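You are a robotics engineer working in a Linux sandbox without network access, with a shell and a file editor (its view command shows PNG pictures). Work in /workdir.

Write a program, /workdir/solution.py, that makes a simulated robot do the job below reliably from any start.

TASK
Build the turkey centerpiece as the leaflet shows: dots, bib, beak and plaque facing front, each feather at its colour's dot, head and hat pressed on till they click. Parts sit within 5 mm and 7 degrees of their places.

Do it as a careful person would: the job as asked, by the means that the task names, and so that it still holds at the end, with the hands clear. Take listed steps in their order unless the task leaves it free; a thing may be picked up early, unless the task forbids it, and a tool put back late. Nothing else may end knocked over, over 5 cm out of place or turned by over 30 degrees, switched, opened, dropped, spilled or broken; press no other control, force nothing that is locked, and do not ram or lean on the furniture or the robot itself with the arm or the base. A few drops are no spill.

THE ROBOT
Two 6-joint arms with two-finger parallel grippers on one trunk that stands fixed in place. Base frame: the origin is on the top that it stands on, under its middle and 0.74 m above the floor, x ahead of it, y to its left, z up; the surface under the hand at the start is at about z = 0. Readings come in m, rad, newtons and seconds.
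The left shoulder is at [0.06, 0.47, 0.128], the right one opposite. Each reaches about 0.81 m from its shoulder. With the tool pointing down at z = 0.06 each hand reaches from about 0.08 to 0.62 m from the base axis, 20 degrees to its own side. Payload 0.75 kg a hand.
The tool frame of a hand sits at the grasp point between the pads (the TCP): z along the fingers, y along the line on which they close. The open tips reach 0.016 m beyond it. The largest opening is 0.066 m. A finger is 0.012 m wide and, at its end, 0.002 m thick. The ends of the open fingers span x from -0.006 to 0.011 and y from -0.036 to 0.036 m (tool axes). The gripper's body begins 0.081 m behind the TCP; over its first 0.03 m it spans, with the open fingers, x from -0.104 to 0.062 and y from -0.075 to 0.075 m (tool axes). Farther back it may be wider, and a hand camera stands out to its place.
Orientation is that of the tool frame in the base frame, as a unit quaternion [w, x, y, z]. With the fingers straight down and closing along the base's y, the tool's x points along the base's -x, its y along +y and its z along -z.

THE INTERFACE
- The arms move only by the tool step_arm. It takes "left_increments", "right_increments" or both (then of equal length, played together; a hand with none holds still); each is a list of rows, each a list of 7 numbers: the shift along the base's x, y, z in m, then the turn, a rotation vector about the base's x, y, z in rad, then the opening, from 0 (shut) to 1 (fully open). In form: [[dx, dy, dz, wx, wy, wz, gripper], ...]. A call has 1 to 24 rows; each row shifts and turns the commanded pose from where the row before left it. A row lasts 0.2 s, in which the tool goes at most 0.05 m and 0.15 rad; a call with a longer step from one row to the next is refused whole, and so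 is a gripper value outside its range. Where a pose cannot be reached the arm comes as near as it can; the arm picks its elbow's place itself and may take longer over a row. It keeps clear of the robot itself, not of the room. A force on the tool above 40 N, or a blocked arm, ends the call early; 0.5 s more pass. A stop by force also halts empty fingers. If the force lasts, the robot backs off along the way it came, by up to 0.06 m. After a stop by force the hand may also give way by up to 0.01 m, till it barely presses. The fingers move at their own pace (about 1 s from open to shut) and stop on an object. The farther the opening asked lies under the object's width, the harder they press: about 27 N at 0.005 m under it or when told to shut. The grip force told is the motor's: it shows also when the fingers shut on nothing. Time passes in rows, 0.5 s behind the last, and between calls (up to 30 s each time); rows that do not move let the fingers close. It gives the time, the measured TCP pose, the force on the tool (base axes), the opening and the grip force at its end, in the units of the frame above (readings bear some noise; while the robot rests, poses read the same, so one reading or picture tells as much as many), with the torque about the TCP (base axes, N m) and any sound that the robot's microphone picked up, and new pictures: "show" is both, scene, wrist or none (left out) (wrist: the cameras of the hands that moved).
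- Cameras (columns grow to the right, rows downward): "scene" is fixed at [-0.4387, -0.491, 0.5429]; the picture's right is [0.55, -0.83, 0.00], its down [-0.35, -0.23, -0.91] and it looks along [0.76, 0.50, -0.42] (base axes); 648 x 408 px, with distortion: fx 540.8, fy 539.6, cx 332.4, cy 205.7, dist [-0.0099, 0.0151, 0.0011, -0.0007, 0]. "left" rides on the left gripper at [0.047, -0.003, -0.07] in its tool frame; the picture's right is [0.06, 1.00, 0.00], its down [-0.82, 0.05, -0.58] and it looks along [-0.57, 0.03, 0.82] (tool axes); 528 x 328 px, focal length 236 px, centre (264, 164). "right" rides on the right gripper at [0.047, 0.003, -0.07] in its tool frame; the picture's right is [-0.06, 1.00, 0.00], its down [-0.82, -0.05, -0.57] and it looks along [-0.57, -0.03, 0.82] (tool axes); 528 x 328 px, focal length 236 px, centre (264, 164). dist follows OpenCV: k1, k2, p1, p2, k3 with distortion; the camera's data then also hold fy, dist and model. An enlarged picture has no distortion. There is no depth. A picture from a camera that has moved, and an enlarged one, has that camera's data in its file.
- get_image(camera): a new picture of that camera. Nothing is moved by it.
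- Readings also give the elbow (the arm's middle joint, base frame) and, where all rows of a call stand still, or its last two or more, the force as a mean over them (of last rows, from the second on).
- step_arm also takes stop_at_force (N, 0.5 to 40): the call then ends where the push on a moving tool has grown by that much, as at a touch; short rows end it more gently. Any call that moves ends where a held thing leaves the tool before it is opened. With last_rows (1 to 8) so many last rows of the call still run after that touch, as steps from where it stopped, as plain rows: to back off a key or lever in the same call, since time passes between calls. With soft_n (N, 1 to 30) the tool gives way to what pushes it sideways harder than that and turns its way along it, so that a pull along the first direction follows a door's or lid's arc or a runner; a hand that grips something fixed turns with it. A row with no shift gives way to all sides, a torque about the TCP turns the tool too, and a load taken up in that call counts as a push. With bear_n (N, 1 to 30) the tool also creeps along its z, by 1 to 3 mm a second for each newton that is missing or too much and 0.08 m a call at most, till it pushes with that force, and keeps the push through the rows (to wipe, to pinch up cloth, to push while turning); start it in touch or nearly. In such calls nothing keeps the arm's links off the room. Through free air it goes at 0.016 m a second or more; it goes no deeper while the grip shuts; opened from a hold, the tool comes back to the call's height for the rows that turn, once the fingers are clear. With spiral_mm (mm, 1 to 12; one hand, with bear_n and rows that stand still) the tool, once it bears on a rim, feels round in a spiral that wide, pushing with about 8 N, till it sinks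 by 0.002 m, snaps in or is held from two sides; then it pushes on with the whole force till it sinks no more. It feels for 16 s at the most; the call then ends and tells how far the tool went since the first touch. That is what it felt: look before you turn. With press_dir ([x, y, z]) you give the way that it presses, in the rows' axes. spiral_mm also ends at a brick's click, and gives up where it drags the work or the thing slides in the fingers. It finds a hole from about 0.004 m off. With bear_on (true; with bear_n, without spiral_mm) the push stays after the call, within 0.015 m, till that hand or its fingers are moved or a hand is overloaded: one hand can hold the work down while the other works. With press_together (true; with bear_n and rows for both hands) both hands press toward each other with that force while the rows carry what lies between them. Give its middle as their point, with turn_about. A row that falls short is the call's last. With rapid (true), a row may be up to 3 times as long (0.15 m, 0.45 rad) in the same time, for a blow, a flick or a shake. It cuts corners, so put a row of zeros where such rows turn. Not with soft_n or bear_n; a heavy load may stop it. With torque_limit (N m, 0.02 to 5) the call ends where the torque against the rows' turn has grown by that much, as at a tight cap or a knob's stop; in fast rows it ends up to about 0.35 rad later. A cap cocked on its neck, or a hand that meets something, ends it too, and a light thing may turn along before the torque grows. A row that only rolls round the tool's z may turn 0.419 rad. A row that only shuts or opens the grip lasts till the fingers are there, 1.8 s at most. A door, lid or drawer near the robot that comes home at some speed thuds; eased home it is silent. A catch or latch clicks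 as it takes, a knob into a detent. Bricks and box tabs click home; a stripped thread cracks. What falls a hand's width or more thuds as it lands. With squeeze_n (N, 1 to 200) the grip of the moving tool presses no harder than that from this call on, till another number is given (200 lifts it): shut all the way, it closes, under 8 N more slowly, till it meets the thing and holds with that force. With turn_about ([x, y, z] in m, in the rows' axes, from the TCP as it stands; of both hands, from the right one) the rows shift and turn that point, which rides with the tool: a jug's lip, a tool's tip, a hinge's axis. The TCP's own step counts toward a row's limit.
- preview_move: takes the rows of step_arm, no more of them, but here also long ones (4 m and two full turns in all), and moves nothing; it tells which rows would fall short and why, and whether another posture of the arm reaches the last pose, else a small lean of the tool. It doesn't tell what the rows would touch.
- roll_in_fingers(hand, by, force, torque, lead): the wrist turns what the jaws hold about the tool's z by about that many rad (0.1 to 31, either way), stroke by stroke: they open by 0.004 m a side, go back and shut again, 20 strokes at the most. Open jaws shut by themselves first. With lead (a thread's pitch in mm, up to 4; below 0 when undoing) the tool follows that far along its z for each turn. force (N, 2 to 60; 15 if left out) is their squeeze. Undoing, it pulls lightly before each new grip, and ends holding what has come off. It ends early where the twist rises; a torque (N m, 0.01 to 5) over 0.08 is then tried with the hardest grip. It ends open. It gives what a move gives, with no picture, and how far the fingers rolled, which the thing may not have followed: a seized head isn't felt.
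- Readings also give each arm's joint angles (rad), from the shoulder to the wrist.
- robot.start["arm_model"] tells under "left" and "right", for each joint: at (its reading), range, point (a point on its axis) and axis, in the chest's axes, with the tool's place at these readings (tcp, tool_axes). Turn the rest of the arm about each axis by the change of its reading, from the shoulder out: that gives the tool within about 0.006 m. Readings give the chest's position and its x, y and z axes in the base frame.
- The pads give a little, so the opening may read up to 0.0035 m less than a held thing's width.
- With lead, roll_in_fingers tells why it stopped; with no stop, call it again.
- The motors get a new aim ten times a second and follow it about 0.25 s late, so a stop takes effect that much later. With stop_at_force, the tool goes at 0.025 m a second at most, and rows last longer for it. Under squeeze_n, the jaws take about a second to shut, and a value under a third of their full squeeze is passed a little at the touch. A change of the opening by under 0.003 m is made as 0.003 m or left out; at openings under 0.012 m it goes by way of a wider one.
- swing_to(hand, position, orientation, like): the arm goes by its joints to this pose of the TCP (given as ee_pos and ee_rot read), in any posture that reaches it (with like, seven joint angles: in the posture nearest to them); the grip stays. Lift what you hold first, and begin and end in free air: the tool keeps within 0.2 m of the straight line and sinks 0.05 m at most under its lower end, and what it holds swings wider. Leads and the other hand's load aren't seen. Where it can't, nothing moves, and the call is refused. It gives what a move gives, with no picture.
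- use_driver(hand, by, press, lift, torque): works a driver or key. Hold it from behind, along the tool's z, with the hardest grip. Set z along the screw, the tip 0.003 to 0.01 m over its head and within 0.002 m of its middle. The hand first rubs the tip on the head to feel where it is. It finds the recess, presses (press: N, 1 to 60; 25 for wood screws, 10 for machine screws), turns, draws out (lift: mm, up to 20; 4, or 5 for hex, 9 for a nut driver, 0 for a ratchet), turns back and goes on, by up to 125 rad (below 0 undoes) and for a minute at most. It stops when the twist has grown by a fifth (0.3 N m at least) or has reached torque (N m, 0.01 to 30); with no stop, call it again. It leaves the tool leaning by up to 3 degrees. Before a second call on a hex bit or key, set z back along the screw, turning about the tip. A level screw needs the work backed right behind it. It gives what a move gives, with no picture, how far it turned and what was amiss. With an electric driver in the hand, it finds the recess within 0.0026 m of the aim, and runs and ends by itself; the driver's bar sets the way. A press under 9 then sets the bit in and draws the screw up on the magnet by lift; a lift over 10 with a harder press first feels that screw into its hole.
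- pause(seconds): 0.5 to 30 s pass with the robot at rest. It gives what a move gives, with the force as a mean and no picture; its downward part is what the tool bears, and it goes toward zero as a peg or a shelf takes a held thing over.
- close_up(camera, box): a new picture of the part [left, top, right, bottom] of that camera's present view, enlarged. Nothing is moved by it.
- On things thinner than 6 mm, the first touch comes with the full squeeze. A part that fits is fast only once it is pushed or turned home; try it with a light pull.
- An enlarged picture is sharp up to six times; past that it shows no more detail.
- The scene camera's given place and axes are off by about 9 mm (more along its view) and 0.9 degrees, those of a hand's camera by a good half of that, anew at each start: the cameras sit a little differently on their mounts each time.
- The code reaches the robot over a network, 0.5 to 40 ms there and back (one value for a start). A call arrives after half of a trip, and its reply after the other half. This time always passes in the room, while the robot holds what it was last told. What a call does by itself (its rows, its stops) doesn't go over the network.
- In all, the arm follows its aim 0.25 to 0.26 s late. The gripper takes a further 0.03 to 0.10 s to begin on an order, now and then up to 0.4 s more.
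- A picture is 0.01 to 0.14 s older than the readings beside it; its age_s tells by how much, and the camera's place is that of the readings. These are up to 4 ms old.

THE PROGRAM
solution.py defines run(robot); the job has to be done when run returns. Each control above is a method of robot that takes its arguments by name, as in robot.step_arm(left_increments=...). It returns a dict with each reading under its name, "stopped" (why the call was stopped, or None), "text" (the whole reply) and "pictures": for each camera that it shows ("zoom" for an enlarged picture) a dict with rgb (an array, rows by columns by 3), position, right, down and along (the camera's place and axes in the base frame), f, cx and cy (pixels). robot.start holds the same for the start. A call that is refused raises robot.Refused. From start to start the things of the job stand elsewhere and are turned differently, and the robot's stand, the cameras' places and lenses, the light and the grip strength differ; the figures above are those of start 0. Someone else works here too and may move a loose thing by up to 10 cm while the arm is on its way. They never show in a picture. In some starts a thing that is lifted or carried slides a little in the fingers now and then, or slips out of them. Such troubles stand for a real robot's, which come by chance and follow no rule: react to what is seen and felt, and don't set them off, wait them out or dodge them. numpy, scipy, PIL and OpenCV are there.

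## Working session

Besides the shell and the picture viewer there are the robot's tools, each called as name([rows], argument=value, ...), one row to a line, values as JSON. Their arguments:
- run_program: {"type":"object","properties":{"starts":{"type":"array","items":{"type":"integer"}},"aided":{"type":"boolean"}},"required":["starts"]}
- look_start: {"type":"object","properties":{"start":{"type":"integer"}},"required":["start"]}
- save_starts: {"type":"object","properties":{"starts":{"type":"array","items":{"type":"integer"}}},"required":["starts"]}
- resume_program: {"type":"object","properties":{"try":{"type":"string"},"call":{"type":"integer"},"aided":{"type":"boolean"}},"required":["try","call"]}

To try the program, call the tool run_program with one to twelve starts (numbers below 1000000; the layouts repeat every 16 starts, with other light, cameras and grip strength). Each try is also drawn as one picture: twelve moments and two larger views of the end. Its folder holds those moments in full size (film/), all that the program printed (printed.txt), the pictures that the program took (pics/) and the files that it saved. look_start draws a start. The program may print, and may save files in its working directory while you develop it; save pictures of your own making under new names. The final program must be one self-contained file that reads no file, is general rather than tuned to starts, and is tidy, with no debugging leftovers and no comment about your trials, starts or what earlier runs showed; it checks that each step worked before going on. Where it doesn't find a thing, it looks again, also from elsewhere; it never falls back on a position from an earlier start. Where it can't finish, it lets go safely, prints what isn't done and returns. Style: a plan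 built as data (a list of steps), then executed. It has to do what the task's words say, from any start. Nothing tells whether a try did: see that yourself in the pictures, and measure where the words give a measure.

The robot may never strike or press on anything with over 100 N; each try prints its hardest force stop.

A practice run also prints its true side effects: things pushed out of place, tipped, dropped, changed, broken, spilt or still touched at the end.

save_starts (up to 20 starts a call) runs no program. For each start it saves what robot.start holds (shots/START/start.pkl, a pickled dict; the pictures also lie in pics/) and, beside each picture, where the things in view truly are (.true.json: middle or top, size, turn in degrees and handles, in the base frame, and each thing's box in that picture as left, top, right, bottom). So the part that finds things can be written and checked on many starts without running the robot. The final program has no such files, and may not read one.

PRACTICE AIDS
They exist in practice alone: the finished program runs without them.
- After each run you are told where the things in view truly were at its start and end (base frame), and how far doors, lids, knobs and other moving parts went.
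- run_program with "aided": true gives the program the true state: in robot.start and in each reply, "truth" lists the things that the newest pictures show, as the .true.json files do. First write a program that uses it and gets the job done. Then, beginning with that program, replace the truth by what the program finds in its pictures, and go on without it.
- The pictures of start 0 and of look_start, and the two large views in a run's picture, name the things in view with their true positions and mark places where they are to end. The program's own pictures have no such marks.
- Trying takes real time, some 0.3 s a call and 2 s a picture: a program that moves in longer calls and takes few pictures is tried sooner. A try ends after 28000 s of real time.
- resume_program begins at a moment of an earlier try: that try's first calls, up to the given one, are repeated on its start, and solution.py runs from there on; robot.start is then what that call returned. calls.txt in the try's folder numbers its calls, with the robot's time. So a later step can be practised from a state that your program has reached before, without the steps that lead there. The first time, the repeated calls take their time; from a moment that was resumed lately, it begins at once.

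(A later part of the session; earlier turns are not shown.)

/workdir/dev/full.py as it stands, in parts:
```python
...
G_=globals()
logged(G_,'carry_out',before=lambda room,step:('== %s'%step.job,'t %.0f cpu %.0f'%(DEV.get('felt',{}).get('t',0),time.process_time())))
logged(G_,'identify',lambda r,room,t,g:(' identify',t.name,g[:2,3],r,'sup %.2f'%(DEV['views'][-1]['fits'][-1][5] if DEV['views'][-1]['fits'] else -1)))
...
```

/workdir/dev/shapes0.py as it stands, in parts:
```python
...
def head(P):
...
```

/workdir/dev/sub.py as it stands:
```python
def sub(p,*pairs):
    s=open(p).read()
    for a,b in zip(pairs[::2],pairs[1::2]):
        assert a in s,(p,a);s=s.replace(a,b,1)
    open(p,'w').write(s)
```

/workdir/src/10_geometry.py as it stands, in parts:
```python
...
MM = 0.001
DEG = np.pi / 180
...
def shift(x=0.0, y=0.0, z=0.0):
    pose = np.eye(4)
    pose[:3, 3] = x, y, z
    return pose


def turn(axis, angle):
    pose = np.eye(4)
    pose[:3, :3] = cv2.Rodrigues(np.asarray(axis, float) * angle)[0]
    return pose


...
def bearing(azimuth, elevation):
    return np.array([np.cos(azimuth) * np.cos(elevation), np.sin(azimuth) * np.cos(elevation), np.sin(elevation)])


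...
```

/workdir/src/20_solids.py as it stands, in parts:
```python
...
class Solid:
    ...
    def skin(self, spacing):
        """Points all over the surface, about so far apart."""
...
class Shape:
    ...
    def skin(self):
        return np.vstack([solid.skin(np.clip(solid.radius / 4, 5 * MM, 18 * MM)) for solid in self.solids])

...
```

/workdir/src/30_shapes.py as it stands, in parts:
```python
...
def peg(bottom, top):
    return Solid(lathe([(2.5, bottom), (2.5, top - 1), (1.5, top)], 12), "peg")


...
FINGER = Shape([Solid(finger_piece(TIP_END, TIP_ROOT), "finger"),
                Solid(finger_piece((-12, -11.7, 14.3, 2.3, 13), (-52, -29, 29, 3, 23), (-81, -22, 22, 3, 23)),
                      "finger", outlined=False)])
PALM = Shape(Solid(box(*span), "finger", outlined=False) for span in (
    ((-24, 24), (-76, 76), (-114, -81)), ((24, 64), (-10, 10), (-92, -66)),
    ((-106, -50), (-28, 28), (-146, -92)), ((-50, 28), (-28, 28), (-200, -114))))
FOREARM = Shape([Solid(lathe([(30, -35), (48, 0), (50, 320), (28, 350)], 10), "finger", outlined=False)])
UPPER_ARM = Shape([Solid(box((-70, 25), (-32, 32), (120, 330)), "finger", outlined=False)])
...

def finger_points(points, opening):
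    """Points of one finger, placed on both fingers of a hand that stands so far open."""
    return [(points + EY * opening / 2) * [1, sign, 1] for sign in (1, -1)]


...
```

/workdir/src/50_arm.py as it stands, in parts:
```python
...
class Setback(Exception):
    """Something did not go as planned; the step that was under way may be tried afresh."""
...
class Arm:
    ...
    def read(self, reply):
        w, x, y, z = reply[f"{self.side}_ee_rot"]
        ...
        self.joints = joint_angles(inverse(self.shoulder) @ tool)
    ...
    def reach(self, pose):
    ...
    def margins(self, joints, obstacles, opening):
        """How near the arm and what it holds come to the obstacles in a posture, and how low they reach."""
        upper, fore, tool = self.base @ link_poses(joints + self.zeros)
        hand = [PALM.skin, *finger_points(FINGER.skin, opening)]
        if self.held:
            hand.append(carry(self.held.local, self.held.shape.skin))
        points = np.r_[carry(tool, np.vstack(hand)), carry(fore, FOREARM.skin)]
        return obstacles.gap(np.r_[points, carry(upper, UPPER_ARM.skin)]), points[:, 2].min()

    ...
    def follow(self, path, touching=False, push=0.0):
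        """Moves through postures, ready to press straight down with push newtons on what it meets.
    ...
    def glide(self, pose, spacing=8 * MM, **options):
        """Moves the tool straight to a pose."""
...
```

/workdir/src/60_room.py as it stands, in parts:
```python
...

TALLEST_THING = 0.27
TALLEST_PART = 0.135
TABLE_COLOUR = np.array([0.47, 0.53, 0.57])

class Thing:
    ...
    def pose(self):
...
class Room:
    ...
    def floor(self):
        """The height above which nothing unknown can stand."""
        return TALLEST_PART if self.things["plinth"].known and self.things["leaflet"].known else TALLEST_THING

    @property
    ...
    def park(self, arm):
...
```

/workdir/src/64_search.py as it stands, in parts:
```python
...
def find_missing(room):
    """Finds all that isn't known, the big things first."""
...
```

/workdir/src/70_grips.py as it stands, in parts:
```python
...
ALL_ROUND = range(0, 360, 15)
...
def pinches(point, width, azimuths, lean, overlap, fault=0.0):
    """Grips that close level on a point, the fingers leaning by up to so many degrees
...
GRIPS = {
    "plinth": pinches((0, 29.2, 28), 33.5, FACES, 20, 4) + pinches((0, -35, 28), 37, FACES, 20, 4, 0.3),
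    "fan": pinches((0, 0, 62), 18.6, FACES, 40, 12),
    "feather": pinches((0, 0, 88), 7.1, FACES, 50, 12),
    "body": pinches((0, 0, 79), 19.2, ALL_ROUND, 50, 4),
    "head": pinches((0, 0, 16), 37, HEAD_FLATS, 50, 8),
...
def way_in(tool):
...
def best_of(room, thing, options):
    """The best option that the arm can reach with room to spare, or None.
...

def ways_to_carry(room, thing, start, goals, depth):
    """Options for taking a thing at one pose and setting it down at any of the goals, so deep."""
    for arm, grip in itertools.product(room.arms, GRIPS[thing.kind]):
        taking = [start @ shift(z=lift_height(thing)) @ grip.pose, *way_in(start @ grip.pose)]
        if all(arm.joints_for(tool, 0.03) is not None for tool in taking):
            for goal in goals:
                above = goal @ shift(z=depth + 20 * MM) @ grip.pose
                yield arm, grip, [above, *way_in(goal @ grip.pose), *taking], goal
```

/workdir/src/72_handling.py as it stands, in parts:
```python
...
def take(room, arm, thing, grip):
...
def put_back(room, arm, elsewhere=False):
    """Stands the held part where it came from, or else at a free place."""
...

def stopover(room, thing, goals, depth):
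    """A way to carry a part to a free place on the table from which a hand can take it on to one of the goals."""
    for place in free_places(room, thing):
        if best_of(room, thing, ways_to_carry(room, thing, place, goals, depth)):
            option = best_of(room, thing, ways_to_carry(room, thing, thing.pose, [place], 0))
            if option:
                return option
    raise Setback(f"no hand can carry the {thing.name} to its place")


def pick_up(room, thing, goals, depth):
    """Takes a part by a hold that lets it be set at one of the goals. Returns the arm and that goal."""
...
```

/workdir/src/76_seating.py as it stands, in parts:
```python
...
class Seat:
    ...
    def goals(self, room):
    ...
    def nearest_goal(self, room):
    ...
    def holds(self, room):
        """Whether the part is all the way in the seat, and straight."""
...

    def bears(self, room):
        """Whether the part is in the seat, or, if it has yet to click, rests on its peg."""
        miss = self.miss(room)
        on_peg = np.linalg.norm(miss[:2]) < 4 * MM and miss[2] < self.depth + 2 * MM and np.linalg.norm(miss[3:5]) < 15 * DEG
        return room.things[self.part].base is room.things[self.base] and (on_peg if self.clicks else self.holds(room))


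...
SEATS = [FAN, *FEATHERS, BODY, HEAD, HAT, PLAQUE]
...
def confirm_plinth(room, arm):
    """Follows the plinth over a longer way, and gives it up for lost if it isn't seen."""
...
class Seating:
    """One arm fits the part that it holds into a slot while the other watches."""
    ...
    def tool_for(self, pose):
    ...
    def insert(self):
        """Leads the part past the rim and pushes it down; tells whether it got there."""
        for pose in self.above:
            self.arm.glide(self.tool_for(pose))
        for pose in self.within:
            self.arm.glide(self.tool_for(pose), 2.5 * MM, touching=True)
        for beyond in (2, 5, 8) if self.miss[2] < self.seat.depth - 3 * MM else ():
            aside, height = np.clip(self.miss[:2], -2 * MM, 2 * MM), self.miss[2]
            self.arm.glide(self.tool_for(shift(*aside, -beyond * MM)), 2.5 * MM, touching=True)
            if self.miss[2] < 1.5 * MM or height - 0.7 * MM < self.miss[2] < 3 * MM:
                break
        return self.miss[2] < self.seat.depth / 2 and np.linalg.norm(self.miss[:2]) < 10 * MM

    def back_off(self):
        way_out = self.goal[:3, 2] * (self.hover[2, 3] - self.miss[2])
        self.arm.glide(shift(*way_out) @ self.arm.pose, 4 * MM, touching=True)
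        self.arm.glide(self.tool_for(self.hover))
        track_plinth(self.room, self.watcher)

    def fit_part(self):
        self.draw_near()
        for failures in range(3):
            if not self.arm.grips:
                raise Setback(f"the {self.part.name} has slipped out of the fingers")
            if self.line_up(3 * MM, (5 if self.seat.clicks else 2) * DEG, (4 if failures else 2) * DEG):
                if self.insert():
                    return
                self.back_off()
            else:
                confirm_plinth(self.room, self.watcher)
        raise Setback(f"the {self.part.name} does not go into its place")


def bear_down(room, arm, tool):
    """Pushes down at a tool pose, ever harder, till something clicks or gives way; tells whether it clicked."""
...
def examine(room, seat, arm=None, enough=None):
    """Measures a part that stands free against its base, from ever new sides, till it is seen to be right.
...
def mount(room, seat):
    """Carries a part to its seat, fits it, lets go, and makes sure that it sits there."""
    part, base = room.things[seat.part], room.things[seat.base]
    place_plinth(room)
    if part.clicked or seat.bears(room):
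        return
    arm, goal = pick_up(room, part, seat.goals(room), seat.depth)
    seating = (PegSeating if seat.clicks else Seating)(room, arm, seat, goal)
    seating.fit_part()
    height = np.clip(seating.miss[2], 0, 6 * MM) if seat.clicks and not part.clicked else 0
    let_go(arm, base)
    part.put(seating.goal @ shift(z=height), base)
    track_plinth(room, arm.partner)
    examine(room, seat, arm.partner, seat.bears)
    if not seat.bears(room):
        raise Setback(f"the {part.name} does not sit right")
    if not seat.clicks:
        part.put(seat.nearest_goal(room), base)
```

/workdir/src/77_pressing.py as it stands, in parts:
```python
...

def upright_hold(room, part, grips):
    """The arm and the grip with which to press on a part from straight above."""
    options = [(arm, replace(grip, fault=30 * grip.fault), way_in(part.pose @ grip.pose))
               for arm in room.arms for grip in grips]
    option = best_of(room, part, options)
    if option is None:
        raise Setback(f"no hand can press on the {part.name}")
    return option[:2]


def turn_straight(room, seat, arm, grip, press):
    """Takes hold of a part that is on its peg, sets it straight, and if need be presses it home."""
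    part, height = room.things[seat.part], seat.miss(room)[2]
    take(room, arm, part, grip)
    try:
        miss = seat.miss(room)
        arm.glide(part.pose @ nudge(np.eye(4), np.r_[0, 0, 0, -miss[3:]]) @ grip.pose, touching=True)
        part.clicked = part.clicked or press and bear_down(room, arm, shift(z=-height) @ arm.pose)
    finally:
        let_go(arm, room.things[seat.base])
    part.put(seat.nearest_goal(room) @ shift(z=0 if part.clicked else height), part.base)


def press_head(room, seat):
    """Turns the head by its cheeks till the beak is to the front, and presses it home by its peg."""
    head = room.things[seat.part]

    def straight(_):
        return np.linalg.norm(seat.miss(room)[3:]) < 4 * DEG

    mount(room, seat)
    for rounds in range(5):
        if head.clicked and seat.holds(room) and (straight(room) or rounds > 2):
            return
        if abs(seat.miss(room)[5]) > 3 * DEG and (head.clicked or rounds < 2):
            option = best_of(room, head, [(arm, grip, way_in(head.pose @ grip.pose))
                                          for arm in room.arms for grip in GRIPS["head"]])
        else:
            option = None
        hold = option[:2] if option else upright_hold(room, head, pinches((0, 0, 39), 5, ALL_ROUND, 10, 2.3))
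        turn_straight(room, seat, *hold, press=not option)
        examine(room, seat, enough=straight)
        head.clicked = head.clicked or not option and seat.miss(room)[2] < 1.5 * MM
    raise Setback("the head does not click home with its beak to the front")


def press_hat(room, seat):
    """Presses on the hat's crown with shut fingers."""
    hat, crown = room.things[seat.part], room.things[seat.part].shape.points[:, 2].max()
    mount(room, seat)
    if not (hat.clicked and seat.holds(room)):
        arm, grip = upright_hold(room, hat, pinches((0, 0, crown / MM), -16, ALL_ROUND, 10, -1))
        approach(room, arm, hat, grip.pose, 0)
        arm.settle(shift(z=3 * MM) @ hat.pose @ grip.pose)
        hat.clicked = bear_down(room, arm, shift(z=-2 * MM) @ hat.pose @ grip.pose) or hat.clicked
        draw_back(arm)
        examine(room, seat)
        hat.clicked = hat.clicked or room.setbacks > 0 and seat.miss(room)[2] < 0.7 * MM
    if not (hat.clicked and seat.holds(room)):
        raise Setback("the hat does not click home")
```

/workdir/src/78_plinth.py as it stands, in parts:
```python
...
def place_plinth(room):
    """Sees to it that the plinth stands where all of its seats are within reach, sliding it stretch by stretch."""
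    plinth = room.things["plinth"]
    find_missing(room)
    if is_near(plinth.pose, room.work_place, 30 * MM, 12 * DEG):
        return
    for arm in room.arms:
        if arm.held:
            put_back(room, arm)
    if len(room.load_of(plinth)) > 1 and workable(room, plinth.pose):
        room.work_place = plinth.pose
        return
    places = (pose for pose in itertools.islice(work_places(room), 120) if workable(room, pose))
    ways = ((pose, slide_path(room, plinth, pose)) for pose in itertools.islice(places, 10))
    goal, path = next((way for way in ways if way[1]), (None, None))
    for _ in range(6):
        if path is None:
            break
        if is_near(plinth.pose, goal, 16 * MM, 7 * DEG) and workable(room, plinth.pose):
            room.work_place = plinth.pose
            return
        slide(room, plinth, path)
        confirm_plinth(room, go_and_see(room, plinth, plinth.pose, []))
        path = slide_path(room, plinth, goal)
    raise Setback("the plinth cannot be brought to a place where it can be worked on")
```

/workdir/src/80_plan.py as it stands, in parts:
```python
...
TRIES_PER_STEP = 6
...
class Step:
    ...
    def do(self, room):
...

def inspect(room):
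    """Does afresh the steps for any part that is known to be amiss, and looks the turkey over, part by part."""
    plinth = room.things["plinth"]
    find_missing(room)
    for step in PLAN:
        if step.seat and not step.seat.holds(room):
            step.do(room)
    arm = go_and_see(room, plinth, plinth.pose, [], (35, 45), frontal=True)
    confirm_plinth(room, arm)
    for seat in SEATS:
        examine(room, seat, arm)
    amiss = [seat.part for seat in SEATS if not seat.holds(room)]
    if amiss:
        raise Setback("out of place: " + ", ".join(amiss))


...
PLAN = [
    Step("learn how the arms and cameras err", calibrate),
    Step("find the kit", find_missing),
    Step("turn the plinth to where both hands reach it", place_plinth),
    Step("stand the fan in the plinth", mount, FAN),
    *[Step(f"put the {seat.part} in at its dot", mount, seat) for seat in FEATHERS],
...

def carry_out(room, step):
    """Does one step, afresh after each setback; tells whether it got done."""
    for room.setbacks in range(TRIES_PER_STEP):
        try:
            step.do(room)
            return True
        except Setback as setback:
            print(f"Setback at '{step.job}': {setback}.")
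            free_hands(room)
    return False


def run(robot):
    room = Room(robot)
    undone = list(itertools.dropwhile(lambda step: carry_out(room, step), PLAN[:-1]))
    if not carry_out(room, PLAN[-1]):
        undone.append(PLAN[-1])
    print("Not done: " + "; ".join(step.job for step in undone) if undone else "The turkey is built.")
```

```bash
cd /workdir && python3 - <<'E'
exec(open('/workdir/dev/sub.py').read())
sub('src/30_shapes.py','''

def finger_points(points, opening):''','''PALM_POINTS, FINGER_POINTS = (np.vstack([solid.skin(min(solid.radius / 4, 7 * MM)) for solid in shape.solids])
                              for shape in (PALM, FINGER))


def finger_points(points, opening):''')
sub('src/50_arm.py','hand = [PALM.skin, *finger_points(FINGER.skin, opening)]','hand = [PALM_POINTS, *finger_points(FINGER_POINTS, opening)]')
sub('src/60_room.py','''TALLEST_THING = 0.27
TALLEST_PART = 0.135
''','''TALLEST_THING, TALLEST_TURKEY, TALLEST_PART = 0.27, 0.21, 0.135
''','''        return TALLEST_PART if self.things["plinth"].known and self.things["leaflet"].known else TALLEST_THING
''','''        if not (self.things["plinth"].known and self.things["leaflet"].known):
            return TALLEST_THING
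        lost = [thing.last_seen for thing in self.things.values() if not thing.known and thing.last_seen is not None]
        return TALLEST_TURKEY if any(pose[2, 3] > 15 * MM for pose in lost) else TALLEST_PART
''')
sub('src/76_seating.py','''    def bears(self, room):
        """Whether the part is in the seat, or, if it has yet to click, rests on its peg."""
        miss = self.miss(room)
        on_peg = np.linalg.norm(miss[:2]) < 4 * MM and miss[2] < self.depth + 2 * MM and np.linalg.norm(miss[3:5]) < 15 * DEG
        return room.things[self.part].base is room.things[self.base] and (on_peg if self.clicks else self.holds(room))
''','''    def is_entered(self, room):
        """Whether the part is at least part of the way in."""
        miss = self.miss(room)
        return (room.things[self.part].base is room.things[self.base] and np.linalg.norm(miss[:2]) < 4.5 * MM
                and miss[2] < self.depth + 2 * MM and np.linalg.norm(miss[3:5]) < 15 * DEG)

    def bears(self, room):
        """Whether the part is in the seat, or, if it has yet to click, rests on its peg."""
        return self.is_entered(room) and (self.clicks or self.holds(room))
''','''            self.arm.glide(self.tool_for(pose), 2.5 * MM, touching=True)
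        for beyond in (2, 5, 8) if self.miss[2] < self.seat.depth - 3 * MM else ():
            aside, height = np.clip(self.miss[:2], -2 * MM, 2 * MM), self.miss[2]
            self.arm.glide(self.tool_for(shift(*aside, -beyond * MM)), 2.5 * MM, touching=True)
            if self.miss[2] < 1.5 * MM or height - 0.7 * MM < self.miss[2] < 3 * MM:
                break
        return self.miss[2] < self.seat.depth / 2 and np.linalg.norm(self.miss[:2]) < 10 * MM
''','''            self.arm.glide(self.tool_for(pose), 2.5 * MM, touching=True)
        if self.miss[2] < self.seat.depth - 3 * MM:
            self.push_home()
        return self.miss[2] < self.seat.depth / 2 and np.linalg.norm(self.miss[:2]) < 10 * MM

    def push_home(self):
        """Pushes the part down its slot, and rocks it all round if it sticks."""
        for beyond in (2, 5, 8):
            aside, height = np.clip(self.miss[:2], -2 * MM, 2 * MM), self.miss[2]
            self.arm.glide(self.tool_for(shift(*aside, -beyond * MM)), 2.5 * MM, touching=True)
            if self.miss[2] < 1.5 * MM or height - 0.7 * MM < self.miss[2] < 3 * MM:
                return
        if self.miss[2] > 3 * MM:
            rocking = [shift(z=-5 * MM) @ turn(bearing(way, 0), min(way, 3) * DEG) for way in np.arange(0, 13, 0.5)]
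            self.arm.follow([self.arm.reach(self.tool_for(pose)) for pose in rocking], touching=True)
            self.arm.glide(self.tool_for(shift(z=-2 * MM)), 2.5 * MM, touching=True)
''','''    arm, goal = pick_up(room, part, seat.goals(room), seat.depth)
    seating = (PegSeating if seat.clicks else Seating)(room, arm, seat, goal)
    seating.fit_part()
    height''','''    if seat.is_entered(room) and room.setbacks % 2:
        arm, grip = hold_in_place(room, part, GRIPS[part.kind])
        take(room, arm, part, grip)
        seating = Seating(room, arm, seat, seat.nearest_goal(room))
        seating.push_home()
    else:
        arm, goal = pick_up(room, part, seat.goals(room), seat.depth)
        seating = (PegSeating if seat.clicks else Seating)(room, arm, seat, goal)
        seating.fit_part()
    height''')
sub('src/70_grips.py','''def ways_to_carry(''','''def hold_in_place(room, thing, grips):
    """The arm and the grip with which best to take hold of a thing that is to stay where it is."""
    option = best_of(room, thing, [(arm, grip, way_in(thing.pose @ grip.pose)) for arm in room.arms for grip in grips])
    if option is None:
        raise Setback(f"no hand can get at the {thing.name}")
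    return option[:2]


def ways_to_carry(''')
E
cat src/77_pressing.py | sed -n 1,20p >/dev/null; python3 - <<'E'
exec(open('/workdir/dev/core.py').read())
print(len(PALM_POINTS),len(FINGER_POINTS),len(PALM.skin),len(FINGER.skin),len(FOREARM.skin),len(UPPER_ARM.skin))
E
```

```text
1990 292 458 164 440 224
```

```bash
cd /workdir && python3 - <<'E'
exec(open('/workdir/dev/sub.py').read())
s=open('src/77_pressing.py').read()
a=s.index('def upright_hold'); b=s.index('def turn_straight')
s=s[:a]+'''def upright_grips(height, width, overlap):
    """Holds on a part's axis with which to press from straight above."""
    return [replace(grip, fault=30 * grip.fault) for grip in pinches((0, 0, height), width, ALL_ROUND, 10, overlap)]


'''+s[b:]
a=s.index('        if abs(seat.miss(room)[5]) > 3'); b=s.index('    raise Setback("the head does not click')
s=s[:a]+'''        twist = abs(seat.miss(room)[5]) > 3 * DEG and (head.clicked or rounds < 2)
        arm, grip = hold_in_place(room, head, GRIPS["head"] if twist else upright_grips(39, 5, 2.3))
        turn_straight(room, seat, arm, grip, press=not twist)
        examine(room, seat, enough=straight)
        head.clicked = head.clicked or not twist and seat.miss(room)[2] < 1.5 * MM
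'''+s[b:]
s=s.replace('upright_hold(room, hat, pinches((0, 0, crown / MM), -16, ALL_ROUND, 10, -1))','hold_in_place(room, hat, upright_grips(crown / MM, -16, -1))')
open('src/77_pressing.py','w').write(s)
sub('src/76_seating.py','''                confirm_plinth(self.room, self.watcher)
        raise''','''                confirm_plinth(self.room, self.watcher)
        for seat in SEATS:
            if seat.part == self.base.name:
                examine(self.room, seat, self.watcher)
        raise''')
sub('src/72_handling.py','''def stopover(''','''def empty_hands(room):
    for arm in room.arms:
        if arm.held:
            put_back(room, arm, elsewhere=room.setbacks > 3)


def stopover(''')
sub('src/78_plinth.py','''    for arm in room.arms:
        if arm.held:
            put_back(room, arm)
''','''    empty_hands(room)
''')
sub('src/80_plan.py','''def inspect(room):
    """Does afresh the steps for any part that is known to be amiss, and looks the turkey over, part by part."""
    plinth = room.things["plinth"]
    find_missing(room)
    for step in PLAN:
        if step.seat and not step.seat.holds(room):
            step.do(room)
    arm''','''def mend(room, steps):
    """Finds what has been lost, and does afresh those of the steps whose part is no longer in its place."""
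    for step in steps:
        if step.seat:
            find_missing(room)
        if step.seat and not step.seat.holds(room):
            empty_hands(room)
            step.do(room)


def inspect(room):
    """Looks the turkey over, part by part."""
    plinth = room.things["plinth"]
    arm''','''    for arm in room.arms:
        if arm.held:
            put_back(room, arm, elsewhere=room.setbacks > 1)
        room.park(arm)
''','''    empty_hands(room)
    for arm in room.arms:
        room.park(arm)
''','''def carry_out(room, step):
    """Does one step, afresh after each setback; tells whether it got done."""
    for room.setbacks in range(TRIES_PER_STEP):
        try:
''','''def carry_out(room, step, done=()):
    """Does one step, afresh after each setback, once all that was done before holds; tells whether it got done."""
    for room.setbacks in range(TRIES_PER_STEP):
        try:
            mend(room, done)
''','''lambda step: carry_out(room, step), PLAN[:-1]''','''lambda step: carry_out(room, step, PLAN[:PLAN.index(step)]), PLAN[:-1]''')
sub('dev/full.py',"before=lambda room,step:(","before=lambda room,step,*a:(")
E
./build.sh dev/hooks.py dev/full.py && time dev/fakeall.sh 2>&1 | cut -c1-230
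```

```text
0:  16 [106.4 -23.   -4. ] to [0.31 0.05]; leans l0 r30 l0 l0 l0 l0 l30 l0 l20 r30 r20 l0 r20 r10  [559] cpu 43 s, wall 43 s
1:  48 [-11.9 -51.4 157. ] to [0.34 0.07]; leans l0 r30 l0 l0 l10 l0 l20 l0 l20 r50 l0 r30 r30 r10  [552] cpu 36 s, wall 36 s
2:  48 [ -32.8   53.3 -158. ] to [ 0.23 -0.02]; leans r0 r0 l0 l0 l0 l20 l50 l10 l20 r20 r0 r0 r20  [491] cpu 49 s, wall 49 s
3:  54 [-72.6  64.  178. ] to [0.31 0.05]; 11 [-12.6  11.1  30.8] to [0.31 0.05]; leans r10 l0 r30 l0 l0 l0 l0 l30 l0 l40 l0 r20 l0 r20 r20  [571] cpu 39 s, wall 39 s
4:  43 [ -22.6  -62.  -141. ] to [0.31 0.05]; leans l0 r0 r30 l0 l0 l0 l0 l30 l0 l20 r20 r20 l0 r20 r20  [548] cpu 36 s, wall 35 s
5:  41 [  37.3  -40.  -132. ] to [0.31 0.05]; leans l0 r20 l0 l0 l0 l0 l30 l0 l20 r20 r20 r20 r10  [499] cpu 34 s, wall 34 s
6:  21 [ -6.  48. -58.] to [ 0.23 -0.01]; leans r0 r10 l0 l20 l0 l20 l50 l0 l20 r10 r0 r0 r20  [510] cpu 46 s, wall 46 s
7:  18 [-46.6   2.  -49. ] to [0.31 0.05]; leans l0 r30 l0 l0 l0 l0 l30 l0 l20 r20 r20 l0 r20 r20  [520] cpu 36 s, wall 36 s
8:  19 [ 50.3 -99.1  29. ] to [0.31 0.05]; leans l0 r30 l0 l0 l0 l0 l30 l0 l20 r30 r20 r20 r20  [524] cpu 32 s, wall 32 s
9:  40 [  55.5   40.  -129. ] to [0.25 0.02]; leans l0 r10 l0 l0 l0 l20 l40 l0 l20 r10 r10 l0 r10 r20  [535] cpu 43 s, wall 42 s
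10:  13 [ 13.3  67.1 -23. ] to [0.31 0.05]; leans l0 r20 l0 l10 l10 l0 l30 l0 l40 r30 r20 l0 r20 r20  [514] cpu 35 s, wall 35 s
11:  35 [-87.4  30.6 106. ] to [0.3  0.04]; leans l10 r20 l0 l10 l0 l0 l40 l0 l20 r20 r10 r20 r20 r20  [542] cpu 36 s, wall 36 s
12:  42 [-74.6  77.8 134. ] to [0.31 0.05]; leans r0 r10 l20 l0 l0 l0 l0 l30 l0 l20 r20 r20 l0 r20 r20  [581] cpu 37 s, wall 37 s
13:  27 [-129.6  136.8   26. ] to [ 0.23 -0.03]; leans r0 r0 l0 l0 l0 l30 l50 l10 l20 r10 r0 r0 r0 r20  [551] cpu 53 s, wall 53 s
14:  12 [70.6 15.8 -4. ] to [0.31 0.05]; leans l0 r30 l0 l0 l0 l0 l30 l0 l20 r50 r20 r20 l0 r20 r20  [569] cpu 37 s, wall 37 s
15:  22 [-71.5 129.1 -26. ] to [0.25 0.02]; leans r0 r20 l0 l0 l0 l30 l40 l0 l20 r10 r10 l0 r10 r20  [563] cpu 51 s, wall 51 s
real	5m49.099s
user	9m49.596s
sys	0m54.339s
```

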